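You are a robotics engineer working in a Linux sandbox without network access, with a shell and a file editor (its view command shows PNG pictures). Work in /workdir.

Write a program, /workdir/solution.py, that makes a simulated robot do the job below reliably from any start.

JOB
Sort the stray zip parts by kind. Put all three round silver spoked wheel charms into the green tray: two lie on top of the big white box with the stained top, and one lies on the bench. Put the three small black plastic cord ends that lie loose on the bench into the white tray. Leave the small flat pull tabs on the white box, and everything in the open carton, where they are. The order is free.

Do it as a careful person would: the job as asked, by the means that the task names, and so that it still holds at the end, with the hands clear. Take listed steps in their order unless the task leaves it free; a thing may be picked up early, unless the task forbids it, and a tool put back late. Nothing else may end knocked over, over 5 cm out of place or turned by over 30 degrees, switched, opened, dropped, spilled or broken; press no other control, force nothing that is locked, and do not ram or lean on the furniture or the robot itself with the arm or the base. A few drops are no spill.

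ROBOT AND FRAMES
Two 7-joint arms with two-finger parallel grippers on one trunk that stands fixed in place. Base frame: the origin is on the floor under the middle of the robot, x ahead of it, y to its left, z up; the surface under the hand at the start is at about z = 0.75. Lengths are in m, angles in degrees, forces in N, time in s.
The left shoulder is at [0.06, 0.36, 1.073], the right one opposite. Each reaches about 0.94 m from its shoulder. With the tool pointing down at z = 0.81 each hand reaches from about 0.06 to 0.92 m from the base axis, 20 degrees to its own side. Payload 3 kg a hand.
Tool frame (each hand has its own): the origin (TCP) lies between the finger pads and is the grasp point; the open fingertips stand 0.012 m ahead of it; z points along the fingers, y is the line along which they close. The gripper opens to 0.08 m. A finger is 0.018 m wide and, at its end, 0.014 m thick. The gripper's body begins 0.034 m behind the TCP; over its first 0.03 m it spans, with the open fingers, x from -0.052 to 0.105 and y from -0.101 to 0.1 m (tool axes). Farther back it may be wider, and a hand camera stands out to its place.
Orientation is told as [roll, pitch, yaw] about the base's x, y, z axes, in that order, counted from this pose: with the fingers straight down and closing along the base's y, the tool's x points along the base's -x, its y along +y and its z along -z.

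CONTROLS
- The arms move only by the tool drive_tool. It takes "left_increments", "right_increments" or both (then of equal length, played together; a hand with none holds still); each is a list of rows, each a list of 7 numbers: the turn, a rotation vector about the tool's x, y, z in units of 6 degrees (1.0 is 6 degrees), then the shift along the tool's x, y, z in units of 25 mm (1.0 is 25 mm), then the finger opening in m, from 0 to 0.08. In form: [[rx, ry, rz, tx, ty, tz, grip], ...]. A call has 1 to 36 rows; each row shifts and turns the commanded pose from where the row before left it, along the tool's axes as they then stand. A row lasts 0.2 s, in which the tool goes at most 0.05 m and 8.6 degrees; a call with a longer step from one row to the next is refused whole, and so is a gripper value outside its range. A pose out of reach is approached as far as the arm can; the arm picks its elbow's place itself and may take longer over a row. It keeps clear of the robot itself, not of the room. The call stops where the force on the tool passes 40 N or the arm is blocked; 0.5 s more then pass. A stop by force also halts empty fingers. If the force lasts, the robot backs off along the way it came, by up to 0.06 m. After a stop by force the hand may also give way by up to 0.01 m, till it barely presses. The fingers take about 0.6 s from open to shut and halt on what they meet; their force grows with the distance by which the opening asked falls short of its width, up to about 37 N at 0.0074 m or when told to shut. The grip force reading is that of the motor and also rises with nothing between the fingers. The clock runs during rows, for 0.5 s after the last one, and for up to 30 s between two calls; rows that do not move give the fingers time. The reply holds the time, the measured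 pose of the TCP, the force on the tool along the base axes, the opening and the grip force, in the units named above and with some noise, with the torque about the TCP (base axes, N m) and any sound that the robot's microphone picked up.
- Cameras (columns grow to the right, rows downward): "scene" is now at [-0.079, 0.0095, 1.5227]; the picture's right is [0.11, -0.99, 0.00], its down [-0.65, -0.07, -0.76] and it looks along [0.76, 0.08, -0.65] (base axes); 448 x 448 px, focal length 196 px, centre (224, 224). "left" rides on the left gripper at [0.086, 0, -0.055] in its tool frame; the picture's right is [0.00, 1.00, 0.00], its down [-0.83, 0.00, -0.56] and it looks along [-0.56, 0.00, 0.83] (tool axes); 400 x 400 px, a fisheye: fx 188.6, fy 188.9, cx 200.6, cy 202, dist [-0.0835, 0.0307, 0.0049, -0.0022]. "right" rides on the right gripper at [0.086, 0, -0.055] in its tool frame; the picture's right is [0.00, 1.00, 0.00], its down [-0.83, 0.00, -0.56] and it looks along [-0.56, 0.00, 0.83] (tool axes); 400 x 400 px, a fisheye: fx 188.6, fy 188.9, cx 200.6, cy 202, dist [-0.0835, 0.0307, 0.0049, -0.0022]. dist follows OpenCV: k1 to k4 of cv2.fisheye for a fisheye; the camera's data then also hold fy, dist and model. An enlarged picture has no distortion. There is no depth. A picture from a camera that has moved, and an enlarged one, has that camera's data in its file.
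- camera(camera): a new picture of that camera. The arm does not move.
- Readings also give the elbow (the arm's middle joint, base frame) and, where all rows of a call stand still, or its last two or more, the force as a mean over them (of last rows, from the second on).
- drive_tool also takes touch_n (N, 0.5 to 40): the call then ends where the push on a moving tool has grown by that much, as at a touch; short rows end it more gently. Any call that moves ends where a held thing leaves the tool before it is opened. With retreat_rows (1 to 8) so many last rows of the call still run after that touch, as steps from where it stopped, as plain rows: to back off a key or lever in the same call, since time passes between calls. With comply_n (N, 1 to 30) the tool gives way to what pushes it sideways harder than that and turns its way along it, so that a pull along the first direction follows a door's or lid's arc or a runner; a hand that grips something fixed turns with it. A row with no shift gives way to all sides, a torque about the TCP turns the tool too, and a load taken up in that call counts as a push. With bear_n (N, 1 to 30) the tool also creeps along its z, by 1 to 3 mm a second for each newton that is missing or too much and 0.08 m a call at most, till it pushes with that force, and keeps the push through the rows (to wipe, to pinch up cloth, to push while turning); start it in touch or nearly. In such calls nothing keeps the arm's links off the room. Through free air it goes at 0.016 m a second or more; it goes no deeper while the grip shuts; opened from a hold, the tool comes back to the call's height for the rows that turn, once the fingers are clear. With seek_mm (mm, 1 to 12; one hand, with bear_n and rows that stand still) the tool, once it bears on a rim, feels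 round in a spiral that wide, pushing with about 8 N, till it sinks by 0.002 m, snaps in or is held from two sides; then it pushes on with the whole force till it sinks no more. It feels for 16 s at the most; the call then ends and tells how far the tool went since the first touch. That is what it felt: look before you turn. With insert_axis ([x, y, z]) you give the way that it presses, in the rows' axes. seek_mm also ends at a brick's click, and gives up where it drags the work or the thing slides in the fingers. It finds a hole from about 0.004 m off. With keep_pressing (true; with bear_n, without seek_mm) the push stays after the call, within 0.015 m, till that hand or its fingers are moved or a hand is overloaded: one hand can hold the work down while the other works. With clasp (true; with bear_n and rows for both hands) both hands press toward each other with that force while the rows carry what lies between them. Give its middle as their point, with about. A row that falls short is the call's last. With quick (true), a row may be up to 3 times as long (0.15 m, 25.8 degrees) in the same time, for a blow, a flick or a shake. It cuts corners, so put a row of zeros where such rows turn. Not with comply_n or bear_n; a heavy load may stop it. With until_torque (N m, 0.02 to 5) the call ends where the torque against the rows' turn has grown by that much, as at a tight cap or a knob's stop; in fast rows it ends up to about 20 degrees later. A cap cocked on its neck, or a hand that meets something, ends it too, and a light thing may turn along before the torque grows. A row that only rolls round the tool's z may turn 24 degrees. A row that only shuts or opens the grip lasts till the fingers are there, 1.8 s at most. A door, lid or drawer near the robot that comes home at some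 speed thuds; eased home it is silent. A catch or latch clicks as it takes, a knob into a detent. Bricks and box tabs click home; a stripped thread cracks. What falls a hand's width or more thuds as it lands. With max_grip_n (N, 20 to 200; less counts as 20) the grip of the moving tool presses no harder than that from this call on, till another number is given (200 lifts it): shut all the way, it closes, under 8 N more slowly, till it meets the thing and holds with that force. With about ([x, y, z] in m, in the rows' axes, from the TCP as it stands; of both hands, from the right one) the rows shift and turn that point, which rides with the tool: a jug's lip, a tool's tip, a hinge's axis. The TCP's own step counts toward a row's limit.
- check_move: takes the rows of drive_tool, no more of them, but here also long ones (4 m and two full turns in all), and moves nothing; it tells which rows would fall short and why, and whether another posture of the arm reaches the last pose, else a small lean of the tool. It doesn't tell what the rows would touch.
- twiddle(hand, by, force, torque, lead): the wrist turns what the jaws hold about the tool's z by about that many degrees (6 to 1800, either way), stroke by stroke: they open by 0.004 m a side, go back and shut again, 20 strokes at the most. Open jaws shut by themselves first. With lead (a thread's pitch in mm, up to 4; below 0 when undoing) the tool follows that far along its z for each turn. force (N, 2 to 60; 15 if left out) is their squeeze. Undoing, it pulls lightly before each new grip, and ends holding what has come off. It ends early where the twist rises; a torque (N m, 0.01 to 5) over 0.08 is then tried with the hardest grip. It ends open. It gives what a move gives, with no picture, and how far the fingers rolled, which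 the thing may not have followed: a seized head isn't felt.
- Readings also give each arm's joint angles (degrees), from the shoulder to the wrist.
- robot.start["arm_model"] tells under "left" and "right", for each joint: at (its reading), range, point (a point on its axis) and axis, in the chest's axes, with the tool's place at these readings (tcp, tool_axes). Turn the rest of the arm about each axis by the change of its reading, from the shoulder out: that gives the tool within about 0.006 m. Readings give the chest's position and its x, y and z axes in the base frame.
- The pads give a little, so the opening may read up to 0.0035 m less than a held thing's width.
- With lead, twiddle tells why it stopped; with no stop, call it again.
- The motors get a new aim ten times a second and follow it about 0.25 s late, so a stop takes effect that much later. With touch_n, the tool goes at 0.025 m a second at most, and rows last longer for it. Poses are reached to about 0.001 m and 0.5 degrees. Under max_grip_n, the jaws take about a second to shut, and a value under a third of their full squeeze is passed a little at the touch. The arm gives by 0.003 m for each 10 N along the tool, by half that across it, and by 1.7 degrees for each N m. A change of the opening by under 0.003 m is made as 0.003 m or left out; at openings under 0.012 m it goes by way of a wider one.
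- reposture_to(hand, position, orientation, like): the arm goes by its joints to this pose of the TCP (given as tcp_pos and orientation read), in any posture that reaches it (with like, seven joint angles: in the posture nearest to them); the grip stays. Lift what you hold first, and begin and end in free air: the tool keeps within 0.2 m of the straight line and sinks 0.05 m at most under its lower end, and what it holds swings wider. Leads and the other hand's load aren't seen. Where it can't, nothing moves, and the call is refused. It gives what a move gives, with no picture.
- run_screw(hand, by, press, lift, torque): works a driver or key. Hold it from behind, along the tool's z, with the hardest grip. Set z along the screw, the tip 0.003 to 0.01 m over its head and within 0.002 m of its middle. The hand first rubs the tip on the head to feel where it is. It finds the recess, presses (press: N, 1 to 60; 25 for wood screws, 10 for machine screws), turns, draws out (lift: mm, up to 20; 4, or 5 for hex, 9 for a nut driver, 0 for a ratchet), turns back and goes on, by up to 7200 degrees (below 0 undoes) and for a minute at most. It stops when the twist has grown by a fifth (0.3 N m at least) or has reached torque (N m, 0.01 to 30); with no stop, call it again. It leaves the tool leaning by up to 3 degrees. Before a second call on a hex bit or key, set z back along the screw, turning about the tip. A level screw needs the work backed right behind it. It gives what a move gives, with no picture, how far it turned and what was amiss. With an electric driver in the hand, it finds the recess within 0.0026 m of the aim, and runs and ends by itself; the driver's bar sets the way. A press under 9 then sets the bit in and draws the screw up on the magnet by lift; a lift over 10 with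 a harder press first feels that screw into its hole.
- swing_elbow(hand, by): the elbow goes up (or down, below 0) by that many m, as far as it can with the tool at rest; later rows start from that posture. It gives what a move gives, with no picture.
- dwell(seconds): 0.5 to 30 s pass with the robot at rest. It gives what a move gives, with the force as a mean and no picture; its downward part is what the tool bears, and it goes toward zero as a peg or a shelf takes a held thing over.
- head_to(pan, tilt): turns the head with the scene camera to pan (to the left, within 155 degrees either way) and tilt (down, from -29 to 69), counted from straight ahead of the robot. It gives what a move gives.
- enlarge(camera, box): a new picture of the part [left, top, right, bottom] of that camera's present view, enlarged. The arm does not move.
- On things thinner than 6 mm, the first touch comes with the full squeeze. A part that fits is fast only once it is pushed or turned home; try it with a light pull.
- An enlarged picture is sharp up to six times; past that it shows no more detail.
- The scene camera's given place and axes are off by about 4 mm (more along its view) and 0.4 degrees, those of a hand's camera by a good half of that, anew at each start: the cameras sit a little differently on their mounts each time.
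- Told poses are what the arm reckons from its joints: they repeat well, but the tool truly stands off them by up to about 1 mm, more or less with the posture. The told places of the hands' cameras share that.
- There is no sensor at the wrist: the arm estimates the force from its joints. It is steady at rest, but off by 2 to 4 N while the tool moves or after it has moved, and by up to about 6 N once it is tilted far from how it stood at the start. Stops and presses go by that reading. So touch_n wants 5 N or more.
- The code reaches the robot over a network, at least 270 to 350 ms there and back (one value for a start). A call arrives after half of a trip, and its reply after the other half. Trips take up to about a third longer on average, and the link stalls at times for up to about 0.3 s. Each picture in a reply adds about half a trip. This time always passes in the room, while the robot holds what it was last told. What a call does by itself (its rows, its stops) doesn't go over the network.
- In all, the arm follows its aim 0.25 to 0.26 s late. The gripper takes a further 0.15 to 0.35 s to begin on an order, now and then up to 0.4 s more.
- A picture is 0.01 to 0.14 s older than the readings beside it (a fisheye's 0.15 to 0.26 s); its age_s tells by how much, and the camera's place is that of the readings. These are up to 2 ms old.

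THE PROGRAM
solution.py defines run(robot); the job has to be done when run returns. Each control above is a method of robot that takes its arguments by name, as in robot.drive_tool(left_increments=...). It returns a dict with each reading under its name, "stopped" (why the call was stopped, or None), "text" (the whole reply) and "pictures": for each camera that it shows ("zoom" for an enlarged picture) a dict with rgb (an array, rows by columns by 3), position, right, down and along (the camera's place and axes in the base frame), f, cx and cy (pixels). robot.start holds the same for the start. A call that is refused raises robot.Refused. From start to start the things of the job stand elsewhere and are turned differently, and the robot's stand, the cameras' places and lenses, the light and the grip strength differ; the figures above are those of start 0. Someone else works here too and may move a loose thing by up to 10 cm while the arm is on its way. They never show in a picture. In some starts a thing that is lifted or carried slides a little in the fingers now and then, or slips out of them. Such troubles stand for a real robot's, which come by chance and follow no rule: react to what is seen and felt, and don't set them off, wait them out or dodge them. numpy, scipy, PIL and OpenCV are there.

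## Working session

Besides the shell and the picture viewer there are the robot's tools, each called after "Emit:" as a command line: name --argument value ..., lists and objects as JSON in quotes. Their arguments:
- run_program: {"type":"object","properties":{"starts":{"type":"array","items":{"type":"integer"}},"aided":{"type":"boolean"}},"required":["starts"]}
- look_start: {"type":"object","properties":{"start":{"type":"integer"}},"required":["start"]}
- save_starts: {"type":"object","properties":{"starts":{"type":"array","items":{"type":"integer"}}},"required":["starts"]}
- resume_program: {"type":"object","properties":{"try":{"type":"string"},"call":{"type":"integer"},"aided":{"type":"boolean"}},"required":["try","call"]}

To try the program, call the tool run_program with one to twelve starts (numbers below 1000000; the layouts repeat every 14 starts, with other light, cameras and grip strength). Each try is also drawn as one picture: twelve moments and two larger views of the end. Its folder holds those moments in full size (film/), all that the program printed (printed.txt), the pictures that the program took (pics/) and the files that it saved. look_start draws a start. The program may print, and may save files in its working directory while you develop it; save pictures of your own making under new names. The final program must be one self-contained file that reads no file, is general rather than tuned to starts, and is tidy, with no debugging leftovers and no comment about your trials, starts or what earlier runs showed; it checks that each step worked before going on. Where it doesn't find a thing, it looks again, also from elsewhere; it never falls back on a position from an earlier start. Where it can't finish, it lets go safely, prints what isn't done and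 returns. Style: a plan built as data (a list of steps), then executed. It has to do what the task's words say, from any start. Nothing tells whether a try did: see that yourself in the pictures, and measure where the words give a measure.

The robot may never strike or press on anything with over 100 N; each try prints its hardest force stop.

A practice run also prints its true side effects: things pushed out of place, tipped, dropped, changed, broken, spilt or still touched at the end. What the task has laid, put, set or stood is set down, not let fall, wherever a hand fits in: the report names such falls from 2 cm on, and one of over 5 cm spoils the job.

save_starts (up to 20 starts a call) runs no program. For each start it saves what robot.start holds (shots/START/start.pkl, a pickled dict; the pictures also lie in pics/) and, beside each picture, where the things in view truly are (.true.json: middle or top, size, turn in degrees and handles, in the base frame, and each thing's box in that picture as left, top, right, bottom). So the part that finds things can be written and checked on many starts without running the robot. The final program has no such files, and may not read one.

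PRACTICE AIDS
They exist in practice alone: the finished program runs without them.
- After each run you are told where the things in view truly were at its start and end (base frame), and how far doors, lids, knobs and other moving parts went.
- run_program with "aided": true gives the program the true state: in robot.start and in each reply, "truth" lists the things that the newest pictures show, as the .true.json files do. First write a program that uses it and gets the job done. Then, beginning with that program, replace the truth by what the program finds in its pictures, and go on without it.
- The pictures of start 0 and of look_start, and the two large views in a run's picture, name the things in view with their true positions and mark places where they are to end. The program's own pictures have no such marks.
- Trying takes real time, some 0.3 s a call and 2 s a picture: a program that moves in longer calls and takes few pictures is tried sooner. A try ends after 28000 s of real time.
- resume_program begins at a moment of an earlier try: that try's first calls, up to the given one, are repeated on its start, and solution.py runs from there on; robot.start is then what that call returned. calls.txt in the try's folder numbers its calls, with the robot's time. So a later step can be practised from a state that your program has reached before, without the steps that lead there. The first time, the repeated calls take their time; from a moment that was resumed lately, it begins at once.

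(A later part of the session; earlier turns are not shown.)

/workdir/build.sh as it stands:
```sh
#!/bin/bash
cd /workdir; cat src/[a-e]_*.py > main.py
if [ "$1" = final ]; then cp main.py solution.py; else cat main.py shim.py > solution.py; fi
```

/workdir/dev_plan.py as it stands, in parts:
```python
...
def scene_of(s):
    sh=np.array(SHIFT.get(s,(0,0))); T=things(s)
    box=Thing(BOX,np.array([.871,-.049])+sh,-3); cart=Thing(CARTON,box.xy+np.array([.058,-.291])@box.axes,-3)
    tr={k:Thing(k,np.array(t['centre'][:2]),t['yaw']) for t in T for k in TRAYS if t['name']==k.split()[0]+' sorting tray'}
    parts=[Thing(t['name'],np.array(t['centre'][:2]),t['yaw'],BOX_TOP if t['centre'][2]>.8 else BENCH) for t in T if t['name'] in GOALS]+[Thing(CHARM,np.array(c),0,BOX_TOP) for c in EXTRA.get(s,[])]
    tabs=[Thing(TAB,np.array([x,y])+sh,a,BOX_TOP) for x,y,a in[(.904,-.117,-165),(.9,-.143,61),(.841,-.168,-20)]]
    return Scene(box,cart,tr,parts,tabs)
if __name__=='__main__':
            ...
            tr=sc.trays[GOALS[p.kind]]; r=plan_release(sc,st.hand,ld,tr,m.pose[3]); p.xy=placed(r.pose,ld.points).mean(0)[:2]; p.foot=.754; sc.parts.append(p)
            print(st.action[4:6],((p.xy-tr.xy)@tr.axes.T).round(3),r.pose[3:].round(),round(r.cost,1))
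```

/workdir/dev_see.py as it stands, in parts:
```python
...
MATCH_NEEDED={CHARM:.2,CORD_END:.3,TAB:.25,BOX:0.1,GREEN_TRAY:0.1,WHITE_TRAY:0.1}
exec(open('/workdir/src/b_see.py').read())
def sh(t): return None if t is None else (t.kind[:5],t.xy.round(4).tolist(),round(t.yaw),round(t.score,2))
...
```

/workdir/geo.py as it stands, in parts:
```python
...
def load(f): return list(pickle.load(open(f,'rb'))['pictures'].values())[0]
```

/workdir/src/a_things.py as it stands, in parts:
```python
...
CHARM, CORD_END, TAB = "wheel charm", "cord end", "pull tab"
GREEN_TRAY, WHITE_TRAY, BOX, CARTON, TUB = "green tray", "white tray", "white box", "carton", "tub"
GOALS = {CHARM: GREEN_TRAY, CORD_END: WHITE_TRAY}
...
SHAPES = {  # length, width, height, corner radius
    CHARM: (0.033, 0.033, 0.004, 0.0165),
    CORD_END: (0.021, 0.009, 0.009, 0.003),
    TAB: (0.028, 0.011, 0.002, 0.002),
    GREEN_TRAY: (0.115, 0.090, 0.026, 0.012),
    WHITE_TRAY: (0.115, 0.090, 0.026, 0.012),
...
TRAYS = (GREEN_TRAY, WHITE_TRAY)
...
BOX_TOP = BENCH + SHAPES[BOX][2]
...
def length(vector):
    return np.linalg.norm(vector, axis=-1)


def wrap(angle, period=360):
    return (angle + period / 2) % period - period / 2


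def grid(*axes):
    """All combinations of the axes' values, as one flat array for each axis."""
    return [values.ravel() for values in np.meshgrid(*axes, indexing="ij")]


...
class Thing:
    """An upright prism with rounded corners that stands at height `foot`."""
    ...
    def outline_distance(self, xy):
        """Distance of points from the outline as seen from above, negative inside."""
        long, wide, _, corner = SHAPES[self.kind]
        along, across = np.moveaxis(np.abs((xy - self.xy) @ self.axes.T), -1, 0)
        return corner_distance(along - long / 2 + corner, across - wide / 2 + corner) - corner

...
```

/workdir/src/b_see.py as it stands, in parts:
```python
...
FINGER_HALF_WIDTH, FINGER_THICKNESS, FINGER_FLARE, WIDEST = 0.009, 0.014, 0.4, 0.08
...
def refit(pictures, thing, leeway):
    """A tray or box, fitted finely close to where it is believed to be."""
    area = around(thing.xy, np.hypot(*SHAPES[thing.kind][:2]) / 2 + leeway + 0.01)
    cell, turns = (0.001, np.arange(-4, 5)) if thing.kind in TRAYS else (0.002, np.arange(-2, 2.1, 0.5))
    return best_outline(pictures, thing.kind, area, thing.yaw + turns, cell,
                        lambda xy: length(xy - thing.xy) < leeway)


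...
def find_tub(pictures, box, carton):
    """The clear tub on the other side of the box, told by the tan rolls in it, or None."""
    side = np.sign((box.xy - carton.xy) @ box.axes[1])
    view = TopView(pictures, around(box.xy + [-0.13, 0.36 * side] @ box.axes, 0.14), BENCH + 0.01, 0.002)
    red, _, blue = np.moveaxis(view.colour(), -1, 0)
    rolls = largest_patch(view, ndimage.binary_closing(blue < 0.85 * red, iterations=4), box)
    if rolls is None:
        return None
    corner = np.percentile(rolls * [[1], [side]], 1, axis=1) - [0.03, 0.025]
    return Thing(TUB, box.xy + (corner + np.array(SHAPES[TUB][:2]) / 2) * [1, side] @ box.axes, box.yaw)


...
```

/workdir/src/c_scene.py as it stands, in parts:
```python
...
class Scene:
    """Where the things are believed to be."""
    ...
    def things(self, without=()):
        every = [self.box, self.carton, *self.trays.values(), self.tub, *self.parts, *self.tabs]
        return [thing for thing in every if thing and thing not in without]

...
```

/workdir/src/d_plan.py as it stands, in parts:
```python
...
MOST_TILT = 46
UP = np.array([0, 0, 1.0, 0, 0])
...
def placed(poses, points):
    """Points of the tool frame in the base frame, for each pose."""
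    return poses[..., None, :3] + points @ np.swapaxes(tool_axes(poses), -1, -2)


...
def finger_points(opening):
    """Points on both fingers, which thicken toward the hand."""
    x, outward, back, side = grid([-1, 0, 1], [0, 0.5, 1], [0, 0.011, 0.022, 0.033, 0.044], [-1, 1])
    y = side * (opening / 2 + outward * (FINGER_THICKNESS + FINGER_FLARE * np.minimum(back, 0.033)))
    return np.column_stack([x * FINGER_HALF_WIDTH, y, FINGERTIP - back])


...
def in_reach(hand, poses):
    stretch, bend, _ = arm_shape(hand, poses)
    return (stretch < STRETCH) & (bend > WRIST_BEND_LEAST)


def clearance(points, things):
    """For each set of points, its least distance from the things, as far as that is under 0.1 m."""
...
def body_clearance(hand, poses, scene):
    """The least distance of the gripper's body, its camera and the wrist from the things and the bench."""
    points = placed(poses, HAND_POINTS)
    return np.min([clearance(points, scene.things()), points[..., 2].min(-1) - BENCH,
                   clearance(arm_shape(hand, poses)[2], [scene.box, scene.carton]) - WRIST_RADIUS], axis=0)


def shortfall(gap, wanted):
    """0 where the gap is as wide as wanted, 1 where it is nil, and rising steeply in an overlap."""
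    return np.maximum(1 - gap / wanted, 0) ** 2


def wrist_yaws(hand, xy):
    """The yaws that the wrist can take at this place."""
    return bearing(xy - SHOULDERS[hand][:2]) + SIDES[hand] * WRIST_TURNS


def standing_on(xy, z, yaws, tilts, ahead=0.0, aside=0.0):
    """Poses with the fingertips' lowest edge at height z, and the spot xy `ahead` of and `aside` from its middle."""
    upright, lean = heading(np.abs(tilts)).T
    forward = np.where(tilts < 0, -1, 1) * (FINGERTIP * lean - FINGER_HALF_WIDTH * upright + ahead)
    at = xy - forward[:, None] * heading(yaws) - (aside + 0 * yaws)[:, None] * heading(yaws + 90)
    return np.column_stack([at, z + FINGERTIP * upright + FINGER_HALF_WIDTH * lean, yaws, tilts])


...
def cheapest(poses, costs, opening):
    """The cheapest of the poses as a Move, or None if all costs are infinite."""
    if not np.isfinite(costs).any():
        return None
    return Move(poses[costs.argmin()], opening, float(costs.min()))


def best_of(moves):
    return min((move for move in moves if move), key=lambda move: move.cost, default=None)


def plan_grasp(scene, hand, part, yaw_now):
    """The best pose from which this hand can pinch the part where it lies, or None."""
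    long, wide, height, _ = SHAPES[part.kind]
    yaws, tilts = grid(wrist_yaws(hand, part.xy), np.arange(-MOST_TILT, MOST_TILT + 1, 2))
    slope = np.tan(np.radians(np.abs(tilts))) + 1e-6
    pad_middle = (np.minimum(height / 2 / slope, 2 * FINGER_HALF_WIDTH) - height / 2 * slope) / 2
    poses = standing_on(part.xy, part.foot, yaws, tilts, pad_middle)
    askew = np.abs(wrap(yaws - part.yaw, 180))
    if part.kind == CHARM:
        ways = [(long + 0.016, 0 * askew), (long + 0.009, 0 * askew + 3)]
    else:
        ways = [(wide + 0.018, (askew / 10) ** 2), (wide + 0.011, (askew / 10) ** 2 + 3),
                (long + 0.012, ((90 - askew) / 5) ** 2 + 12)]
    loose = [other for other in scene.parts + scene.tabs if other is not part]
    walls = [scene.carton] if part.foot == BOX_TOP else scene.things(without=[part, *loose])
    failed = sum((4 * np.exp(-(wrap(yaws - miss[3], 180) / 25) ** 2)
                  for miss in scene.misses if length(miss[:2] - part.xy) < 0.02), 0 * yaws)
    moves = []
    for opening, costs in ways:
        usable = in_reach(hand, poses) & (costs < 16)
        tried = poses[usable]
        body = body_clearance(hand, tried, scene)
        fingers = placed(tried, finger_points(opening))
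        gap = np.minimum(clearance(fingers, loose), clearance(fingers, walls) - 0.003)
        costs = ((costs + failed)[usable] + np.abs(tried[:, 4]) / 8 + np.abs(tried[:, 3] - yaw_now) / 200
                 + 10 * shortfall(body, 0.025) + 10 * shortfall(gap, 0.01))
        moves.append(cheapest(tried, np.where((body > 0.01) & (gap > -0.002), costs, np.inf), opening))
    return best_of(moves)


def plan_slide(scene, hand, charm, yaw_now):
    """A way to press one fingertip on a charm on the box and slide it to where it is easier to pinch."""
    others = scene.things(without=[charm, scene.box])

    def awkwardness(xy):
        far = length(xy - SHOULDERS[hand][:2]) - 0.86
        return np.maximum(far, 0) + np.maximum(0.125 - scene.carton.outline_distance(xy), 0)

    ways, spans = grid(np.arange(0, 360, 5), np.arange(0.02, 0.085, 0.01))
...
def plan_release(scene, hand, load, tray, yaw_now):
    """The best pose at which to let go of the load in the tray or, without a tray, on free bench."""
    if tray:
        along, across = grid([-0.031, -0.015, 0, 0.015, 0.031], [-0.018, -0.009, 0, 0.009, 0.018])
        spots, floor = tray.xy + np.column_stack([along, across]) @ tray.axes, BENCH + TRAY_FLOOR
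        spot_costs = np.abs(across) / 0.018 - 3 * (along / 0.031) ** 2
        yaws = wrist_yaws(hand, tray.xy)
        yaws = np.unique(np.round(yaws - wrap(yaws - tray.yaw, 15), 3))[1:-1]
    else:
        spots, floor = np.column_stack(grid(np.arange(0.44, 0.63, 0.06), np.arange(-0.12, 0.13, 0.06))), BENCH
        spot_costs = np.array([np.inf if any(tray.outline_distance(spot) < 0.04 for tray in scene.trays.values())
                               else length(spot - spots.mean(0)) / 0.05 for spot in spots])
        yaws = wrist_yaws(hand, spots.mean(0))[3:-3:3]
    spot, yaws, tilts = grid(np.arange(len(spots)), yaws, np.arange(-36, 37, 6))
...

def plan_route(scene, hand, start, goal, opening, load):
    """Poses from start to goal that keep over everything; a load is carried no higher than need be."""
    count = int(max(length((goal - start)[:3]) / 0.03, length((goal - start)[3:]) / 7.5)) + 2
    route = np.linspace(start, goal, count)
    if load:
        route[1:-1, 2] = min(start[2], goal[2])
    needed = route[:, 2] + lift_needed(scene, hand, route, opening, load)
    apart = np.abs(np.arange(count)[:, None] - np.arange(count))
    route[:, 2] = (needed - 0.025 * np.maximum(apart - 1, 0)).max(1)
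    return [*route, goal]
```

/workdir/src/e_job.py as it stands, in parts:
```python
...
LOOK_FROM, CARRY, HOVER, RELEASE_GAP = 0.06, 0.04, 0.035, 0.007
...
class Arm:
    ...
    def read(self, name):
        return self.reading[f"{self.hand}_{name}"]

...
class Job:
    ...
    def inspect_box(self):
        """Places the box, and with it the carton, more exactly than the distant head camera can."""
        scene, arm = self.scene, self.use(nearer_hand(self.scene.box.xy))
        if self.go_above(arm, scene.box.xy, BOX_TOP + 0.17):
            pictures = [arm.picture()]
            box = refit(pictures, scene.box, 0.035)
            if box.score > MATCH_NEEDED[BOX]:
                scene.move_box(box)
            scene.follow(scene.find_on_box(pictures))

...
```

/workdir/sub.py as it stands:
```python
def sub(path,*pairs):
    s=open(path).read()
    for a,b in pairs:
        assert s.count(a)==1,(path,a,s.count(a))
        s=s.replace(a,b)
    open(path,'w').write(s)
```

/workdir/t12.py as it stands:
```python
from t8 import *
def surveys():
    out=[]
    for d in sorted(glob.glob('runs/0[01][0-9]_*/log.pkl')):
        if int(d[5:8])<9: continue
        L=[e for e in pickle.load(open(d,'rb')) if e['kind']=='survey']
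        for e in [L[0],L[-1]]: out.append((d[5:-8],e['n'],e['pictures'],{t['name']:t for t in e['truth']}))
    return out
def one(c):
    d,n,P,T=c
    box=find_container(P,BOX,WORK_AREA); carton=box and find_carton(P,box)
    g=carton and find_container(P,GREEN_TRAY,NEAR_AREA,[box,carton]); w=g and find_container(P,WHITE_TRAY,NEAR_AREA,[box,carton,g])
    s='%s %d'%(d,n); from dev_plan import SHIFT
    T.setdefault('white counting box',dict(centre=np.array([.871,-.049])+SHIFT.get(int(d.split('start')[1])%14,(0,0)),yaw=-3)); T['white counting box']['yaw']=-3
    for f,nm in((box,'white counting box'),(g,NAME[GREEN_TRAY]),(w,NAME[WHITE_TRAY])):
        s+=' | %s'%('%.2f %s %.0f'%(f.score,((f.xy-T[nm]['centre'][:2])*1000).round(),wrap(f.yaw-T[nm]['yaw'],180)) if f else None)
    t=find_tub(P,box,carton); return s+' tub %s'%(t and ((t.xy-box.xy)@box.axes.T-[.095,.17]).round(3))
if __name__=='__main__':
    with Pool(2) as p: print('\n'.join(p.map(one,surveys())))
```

```bash
cd /workdir && python - <<'E'
from sub import sub
sub('src/b_see.py',("blue < 0.85 * red","blue < 0.8 * red"),("- [0.03, 0.025]","- [0.022, 0.025]"))
sub('src/e_job.py',("refit(pictures, scene.box, 0.035)","refit(pictures, scene.box, 0.055)"))
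s=open('src/d_plan.py').read()
a=s.index('def plan_grasp'); b=s.index('def plan_slide')
s=s[:a]+'''def pinches(part, yaws):
    """Ways to pinch a part: the opening, the part's offset from the pads' middle, and a cost for each yaw."""
    long, wide = SHAPES[part.kind][:2]
    askew = np.abs(wrap(yaws - part.yaw, 180))
    if part.kind == CHARM:
        return [(long + 0.016, 0.0, 0 * askew), (long + 0.009, 0.0, 0 * askew + 3)]
    across = np.where(askew < 36, (askew / 10) ** 2, np.inf)
    lengthwise = np.where(askew > 80, ((90 - askew) / 5) ** 2 + 8, np.inf)
    return [(opening, offset, costs + abs(offset) / 0.002) for offset in (0.0, -0.007, 0.007)
            for opening, costs in ((wide + 0.018, across), (wide + 0.011, across + 3), (long + 0.012, lengthwise))]


def plan_grasp(scene, hand, part, yaw_now):
    """The best pose from which this hand can pinch the part where it lies, or None."""
    yaws, tilts = grid(wrist_yaws(hand, part.xy), np.arange(-MOST_TILT, MOST_TILT + 1, 2))
    slope, waist = np.tan(np.radians(np.abs(tilts))) + 1e-6, SHAPES[part.kind][2] / 2
    pad_middle = (np.minimum(waist / slope, 2 * FINGER_HALF_WIDTH) - waist * slope) / 2
    loose = [other for other in scene.parts + scene.tabs if other is not part]
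    walls = [scene.carton] if part.foot == BOX_TOP else scene.things(without=[part, *loose])
    failed = sum(4 * np.exp(-(wrap(yaws - miss[3], 180) / 25) ** 2)
                 for miss in scene.misses if length(miss[:2] - part.xy) < 0.02)
    best = None
    for opening, offset, costs in pinches(part, yaws):
        poses = standing_on(part.xy, part.foot, yaws, tilts, pad_middle + offset)
        costs = costs + failed + np.abs(tilts) / 8 + np.abs(yaws - yaw_now) / 200
        usable = in_reach(hand, poses) & (costs < (best.cost if best else np.inf))
        poses, fingers = poses[usable], placed(poses[usable], finger_points(opening))
        body = body_clearance(hand, poses, scene)
        gap = np.minimum(clearance(fingers, loose), clearance(fingers, walls) - 0.003)
        costs = costs[usable] + 10 * shortfall(body, 0.025) + 10 * shortfall(gap, 0.01)
        best = best_of([best, cheapest(poses, np.where((body > 0.01) & (gap > -0.002), costs, np.inf), opening)])
    return best


'''+s[b:]
open('src/d_plan.py','w').write(s)
sub('src/d_plan.py',
("- 3 * (along / 0.031) ** 2","- 6 * (along / 0.031) ** 2"),
('''def plan_route(''','''def steered(scene, hand, route, load):
    """The route, bowed aside where it would take the load over the wrong tray or other open vessels."""
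    shunned = scene.things(without=[scene.box, scene.trays[GOALS[load.part.kind]], *scene.parts, *scene.tabs])
    east, north = (route[-1] - route[0])[:2]
    bows = np.linspace(-0.4, 0.4, 9)
    routes = route + bows[:, None, None] * np.outer(np.sin(np.linspace(0, np.pi, len(route))), [-north, east, 0, 0, 0])
    gaps = np.min([thing.outline_distance(routes[..., :2]) for thing in shunned], axis=0).clip(0)
    return routes[((shortfall(gaps, 0.05) + 3 * ~in_reach(hand, routes)).mean(1) + 0.3 * np.abs(bows)).argmin()]


def plan_route('''),
('''        route[1:-1, 2] = min(start[2], goal[2])
''','''        route[1:-1, 2] = min(start[2], goal[2])
        route = steered(scene, hand, route, load)
'''))
sub('src/d_plan.py',("east, north = (route[-1] - route[0])[:2]","ahead, left = (route[-1] - route[0])[:2]"),("[-north, east, 0, 0, 0]","[-left, ahead, 0, 0, 0]"))
sub('dev_plan.py',("return Scene(box,cart,tr,parts,tabs)","return Scene(box,cart,tr,Thing(TUB,box.xy+np.array([-.238+.095,.262+.17])@box.axes,-3),parts,tabs)"),
("print(st.action[4:6],","a=m.pose+HOVER*UP; g=r.pose+.04*UP; rt=np.linspace(a,g,12); o=sc.trays[[k for k in TRAYS if k!=tr.kind][0]]; print('[%.3f>%.3f]'%(o.outline_distance(rt[:,:2]).min(),o.outline_distance(steered(sc,st.hand,rt,ld)[:,:2]).min()),"))
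E
./build.sh; export OMP_NUM_THREADS=1; python t12.py | awk '{print $(NF-1),$NF}' | tr '\n' ' '; (python dev_plan.py 0 1 2 3 4 5 6 > pics/a.txt &  python dev_plan.py 7 8 9 10 11 12 13 > pics/b.txt; wait); cat pics/a.txt pics/b.txt | sed 's/  */ /g'
```

```text
[-0.207 0.267] [-0.206 0.267] [-0.209 0.265] [-0.208 0.265] [-0.212 0.269] [-0.21 0.273] [-0.208 0.267] [-0.207 0.265] [-0.213 0.265] [-0.229 0.283] [-0.212 0.267] [-0.242 0.295] [-0.214 0.269] [-0.214 0.273] [-0.211 0.269] [-0.211 0.269] [-0.207 0.265] [-0.206 0.267] [-0.206 0.265] [-0.206 0.265] [-0.213 0.273] [-0.214 0.273] [-0.208 0.265] [-0.208 0.268] [-0.22 0.271] [-0.221 0.271] [-0.209 0.267] [-0.21 0.268] == 0 9.9 s 6 parts 6
 l whee [0.52 0.259] [18. 0.] 0.049 0.2 -> [0.325>0.325] [-0.031 0. ] [45. 0.] -3.1
 r whee [ 0.835 -0.05 ] [ 4. 10.] 0.049 1.3 -> [0.247>0.247] [0.031 0. ] [45. 0.] -3.9
 r whee [0.899 0.001] [191. -46.] 0.049 6.7 -> [0.291>0.291] [-0. -0.018] [135. -36.] 2.9
 l cord [0.602 0.198] [25. 0.] 0.027 0.3 -> [0.029>0.029] [ 0.031 -0. ] [-14. 0.] -5.6
 l cord [ 0.609 -0.048] [17. 0.] 0.027 0.1 -> [0.170>0.170] [-0.031 0. ] [-14. 0.] -5.7
 l cord [ 0.631 -0.005] [-27. 0.] 0.027 0.2 -> [0.155>0.155] [ 0. -0.018] [-104. 0.] 1.9
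== 1 8.7 s 6 parts 6
 l whee [0.607 0.255] [1. 0.] 0.049 0.3 -> [0.365>0.365] [ 0.031 -0. ] [4. 0.] -3.3
 r whee [ 0.892 -0.026] [190. -34.] 0.049 5.2 -> [0.276>0.276] [-0.031 0. ] [184. -12.] -4.3
 l whee [0.907 0.081] [-186. -32.] 0.049 4.9 -> [0.320>0.320] [ 0. -0.018] [-86. -30.] 3.0
 l cord [0.532 0.03 ] [-71. 0.] 0.027 0.4 -> [0.137>0.137] [-0.031 0. ] [-60. 0.] -5.9
 l cord [0.61 0.107] [41. 0.] 0.027 0.3 -> [0.082>0.082] [ 0.031 -0. ] [-30. 0.] -5.3
 r cord [ 0.64 -0.082] [38. 0.] 0.027 0.3 -> [0.265>0.265] [0. 0.018] [30. 0.] 1.1
== 2 19.6 s 6 parts 6
 l whee [0.573 0.044] [-50. 0.] 0.049 0.4 -> [0.145>0.145] [-0.031 -0. ] [5. 0.] -2.8
 r whee [ 0.77 -0.122] [-53. 0.] 0.049 0.3 -> [0.081>0.081] [0.031 0. ] [5. 0.] -2.8
 r whee [ 0.921 -0.072] [192. -40.] 0.049 7.7 -> [0.162>0.162] [-0. 0.018] [ 95. -24.] 3.4
 l cord [ 0.552 -0.034] [15. 0.] 0.027 0.2 -> [0.125>0.125] [ 0.031 -0. ] [22. 0.] -5.9
 r cord [0.619 0.004] [-3. 0.] 0.027 0.1 -> [0.093>0.093] [-0.031 0. ] [-8. 0.] -5.9
 l cord [ 0.65 -0.064] [-42. 14.] 0.027 20.1 -> [0.157>0.157] [0. 0.018] [-38. 6.] 1.6
== 3 10.7 s 6 parts 6
 l whee [0.628 0.176] [30. 0.] 0.049 0.2 -> [0.230>0.230] [-0.031 -0. ] [-48. 0.] -2.6
 l whee [ 0.771 -0.137] [-53. 22.] 0.049 3.0 -> [0.139>0.139] [0.031 0. ] [-48. 0.] -4.4
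 r whee [ 0.848 -0.13 ] [124. -44.] 0.049 6.9 -> [0.172>0.172] [-0. 0.018] [222. -30.] 3.3
 l cord [0.516 0.095] [-54. 0.] 0.027 0.3 -> [0.142>0.142] [-0.031 0. ] [-76. 0.] -5.8
 r cord [ 0.613 -0.116] [12. 0.] 0.027 0.3 -> [0.358>0.358] [0.031 0. ] [74. 0.] -5.4
 r cord [0.652 0.052] [41. 0.] 0.027 0.3 -> [0.235>0.235] [ 0. -0.018] [14. 0.] 1.3
== 4 13.0 s 6 parts 6
 l whee [ 0.703 -0.082] [1. 0.] 0.049 0.2 -> [0.035>0.035] [ 0.031 -0. ] [-71. 0.] -2.6
 l whee [0.867 0.007] [-6. 28.] 0.049 4.0 -> [0.196>0.196] [-0.031 -0. ] [-71. 6.] -3.8
 slide [ 0.905 -0.127] [39. 18.] [-0.04 0.057] 2.8 0.02
 r whee [ 0.865 -0.07 ] [ 2. 18.] 0.049 2.3 -> [0.146>0.146] [-0. -0.018] [19. 18.] 2.6
 r cord [0.59 0.077] [82. 0.] 0.027 0.4 -> [0.080>0.080] [-0.031 -0. ] [75. 0.] -5.9
 r cord [0.611 0.003] [63. 0.] 0.027 0.5 -> [0.157>0.157] [0.031 0. ] [75. 0.] -5.9
 r cord [0.627 0.042] [23. 0.] 0.027 0.1 -> [0.125>0.125] [ 0. -0.018] [15. 0.] 1.2
== 5 14.1 s 6 parts 6
 l whee [ 0.651 -0.075] [-42. 0.] 0.049 0.3 -> [0.088>0.088] [0.031 0. ] [-103. 0.] -2.8
 r whee [ 0.779 -0.045] [-0. 0.] 0.049 0.0 -> [0.185>0.185] [-0.015 0. ] [32. 6.] -0.5
 r whee [0.783 0.033] [-1. 6.] 0.049 0.8 -> [0.251>0.251] [-0. -0.018] [-13. 12.] 5.9
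 r cord [0.574 0.082] [77. 0.] 0.027 0.4 -> [0.073>0.073] [ 0.031 -0. ] [70. 0.] -5.9
 r cord [0.623 0.009] [81. 0.] 0.027 0.4 -> [0.149>0.149] [-0.031 0. ] [70. 0.] -5.9
 r cord [ 0.641 -0.042] [-25. 0.] 0.027 0.1 -> [0.203>0.203] [ 0. -0.018] [-35. 0.] 1.3
== 6 15.4 s 6 parts 6
 l whee [0.632 0.088] [-1. 0.] 0.049 0.0 -> [0.254>0.254] [-0.031 -0. ] [-19. 0.] -3.2
 r whee [ 0.779 -0.104] [-46. 0.] 0.049 0.2 -> [0.174>0.174] [ 0.031 -0. ] [-19. 0.] -3.1
 slide [ 0.946 -0.148] [181. -50.] [-0.007 0.019] 12.7 0.006
 slide [ 0.939 -0.129] [207. -38.] [-0.009 0.049] 8.5 0.012
 slide [ 0.93 -0.08] [210. -36.] [-0.06 0.005] 5.7 0.022
 r whee [ 0.871 -0.075] [175. -20.] 0.049 3.5 -> [0.244>0.244] [-0. -0.018] [ 71. -18.] 3.4
 r cord [ 0.52 -0.013] [55. 0.] 0.027 0.3 -> [0.157>0.157] [-0.031 0. ] [57. 0.] -6.0
 r cord [0.533 0.103] [80. 0.] 0.027 0.6 -> [0.040>0.040] [0.031 0. ] [57. 0.] -5.8
 r cord [0.559 0.068] [71. 0.] 0.027 0.4 -> [0.077>0.077] [-0. 0.018] [117. 0.] 1.5
== 7 10.1 s 6 parts 6
 r whee [ 0.62 -0.087] [2. 0.] 0.049 0.2 -> [0.024>0.050] [ 0.031 -0. ] [82. 0.] -2.6
 r whee [0.778 0.059] [24. 8.] 0.049 1.1 -> [0.191>0.191] [-0.031 0. ] [67. 6.] -1.4
 r whee [ 0.886 -0.013] [191. -34.] 0.049 5.2 -> [0.183>0.183] [ 0. -0.018] [172. -30.] 2.1
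 r cord [0.6 0.124] [24. 0.] 0.027 0.2 -> [0.093>0.093] [-0.031 -0. ] [59. 0.] -5.6
 r cord [ 0.612 -0.237] [-47. 0.] 0.027 0.3 -> [0.224>0.224] [ 0.031 -0. ] [59. 0.] -4.9
 l cord [ 0.654 -0.001] [-49. 4.] 0.027 2.0 -> [0.225>0.225] [-0. 0.018] [-31. 0.] 1.4
== 8 9.6 s 6 parts 6
 l whee [ 0.641 -0.008] [-26. 0.] 0.049 0.1 -> [0.173>0.173] [-0.031 -0. ] [-72. 0.] -2.9
 r whee [ 0.836 -0.06 ] [-3. 10.] 0.049 1.3 -> [0.253>0.253] [0.031 0. ] [108. 0.] -3.2
 l whee [0.911 0.058] [-188. -38.] 0.049 5.7 -> [0.278>0.278] [0. 0.018] [-162. -12.] 3.1
 l cord [ 0.558 -0.016] [23. 0.] 0.027 0.1 -> [0.150>0.150] [-0.031 0. ] [-34. 0.] -5.4
 l cord [0.606 0.106] [-43. 0.] 0.027 0.4 -> [0.057>0.057] [0.031 0. ] [-49. 0.] -5.9
 l cord [ 0.649 -0.055] [-65. 14.] 0.027 7.1 -> [0.214>0.214] [0. 0.018] [-139. 12.] 1.9
== 9 11.4 s 6 parts 6
 l whee [ 0.613 -0.157] [-1. 0.] 0.049 0.1 -> [0.066>0.066] [ 0.031 -0. ] [-39. 0.] -3.0
 l whee [ 0.785 -0.107] [-45. 20.] 0.049 2.7 -> [0.198>0.198] [-0.031 0. ] [-39. 0.] -4.5
 r whee [ 0.834 -0.031] [11. 12.] 0.049 1.6 -> [0.275>0.275] [-0. 0.018] [51. 18.] 2.8
 l cord [ 0.536 -0.151] [-5. 0.] 0.027 0.2 -> [0.250>0.250] [ 0.031 -0. ] [-4. 0.] -6.0
 r cord [0.542 0.065] [-43. 0.] 0.027 0.4 -> [0.041>0.041] [-0.031 -0. ] [-34. 0.] -5.9
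 r cord [0.643 0.077] [-59. 0.] 0.027 0.4 -> [0.109>0.109] [-0. 0.] [-49. 0.] 2.1
== 10 16.6 s 6 parts 6
 l whee [ 0.499 -0.185] [3. 0.] 0.049 0.0 -> [0.060>0.060] [-0.031 -0. ] [-53. 0.] -2.8
 l whee [ 0.819 -0.009] [-2. 14.] 0.049 1.8 -> [0.137>0.137] [ 0.031 -0. ] [-38. 6.] -1.9
 r whee [ 0.892 -0.089] [192. -24.] 0.049 4.0 -> [0.125>0.125] [ 0. -0.018] [217. -30.] 2.2
 l cord [ 0.515 -0.02 ] [-46. 0.] 0.027 0.2 -> [0.196>0.196] [ 0.031 -0. ] [-40. 0.] -5.9
 l cord [0.56 0.015] [-23. 0.] 0.027 0.2 -> [0.162>0.162] [-0.031 0. ] [-40. 0.] -5.8
 r cord [ 0.622 -0.197] [-50. -2.] 0.027 3.0 -> [0.282>0.282] [-0. -0.018] [20. 0.] 1.8
== 11 12.6 s 6 parts 6
 l whee [0.621 0.09 ] [22. 0.] 0.049 0.1 -> [0.100>0.100] [0.015 0. ] [30. 6.] -0.7
 l whee [0.882 0.028] [-52. 34.] 0.049 4.6 -> [0.173>0.143] [-0.031 -0. ] [60. 18.] -1.4
 r whee [ 0.882 -0.118] [208. -18.] 0.049 3.3 -> [0.149>0.149] [0. 0.018] [165. -30.] 6.0
 r cord [0.547 0.064] [29. 0.] 0.027 0.7 -> [0.118>0.118] [-0.031 -0. ] [72. 0.] -5.6
 l cord [ 0.59 -0.12] [-18. 0.] 0.027 0.3 -> [0.196>0.196] [ 0.031 -0. ] [-78. 0.] -5.4
 l cord [ 0.642 -0.004] [-62. 0.] 0.027 0.6 -> [0.192>0.192] [-0. 0.018] [-18. 0.] 1.4
== 12 6.8 s 4 parts 4
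 l whee [ 0.596 -0.076] [3. 0.] 0.049 0.0 -> [0.170>0.170] [-0.031 0. ] [11. 0.] -3.3
 l whee [0.865 0.029] [-16. 22.] 0.049 2.8 -> [0.360>0.360] [ 0.031 -0. ] [11. 0.] -4.2
 r whee [ 0.902 -0.163] [139. -44.] 0.049 7.2 -> [0.276>0.276] [-0. -0.] [146. -30.] 3.4
 r cord [0.57 0.077] [71. 0.] 0.027 0.4 -> [0.035>0.035] [-0.031 0. ] [26. 0.] -5.5
== 13 18.3 s 6 parts 6
 l whee [0.512 0.055] [62. 0.] 0.049 0.4 -> [0.138>0.138] [-0.031 -0. ] [1. 0.] -2.8
 r whee [ 0.772 -0.001] [3. 0.] 0.049 0.0 -> [0.123>0.123] [0.031 0. ] [1. 0.] -3.3
 l whee [0.858 0.011] [-204. -22.] 0.049 3.8 -> [0.155>0.155] [-0. 0.018] [-89. -30.] 3.1
 l cord [0.57 0.268] [20. 0.] 0.033 8.3 -> [-0.003>0.041] [-0.031 -0. ] [3. 0.] -5.8
 l cord [0.608 0.193] [31. 0.] 0.033 8.3 -> [0.033>0.033] [0.031 0. ] [3. 0.] -5.7
 l cord [0.621 0.08 ] [51. 0.] 0.027 0.4 -> [0.053>0.053] [-0. -0.009] [33. 0.] 2.0
```

```bash
cd /workdir && sed -i 's/- \[0.022, 0.025\]/- [0.04, 0.028]/' src/b_see.py && ./build.sh && python -c "import main"
```

```text
(no output)
```

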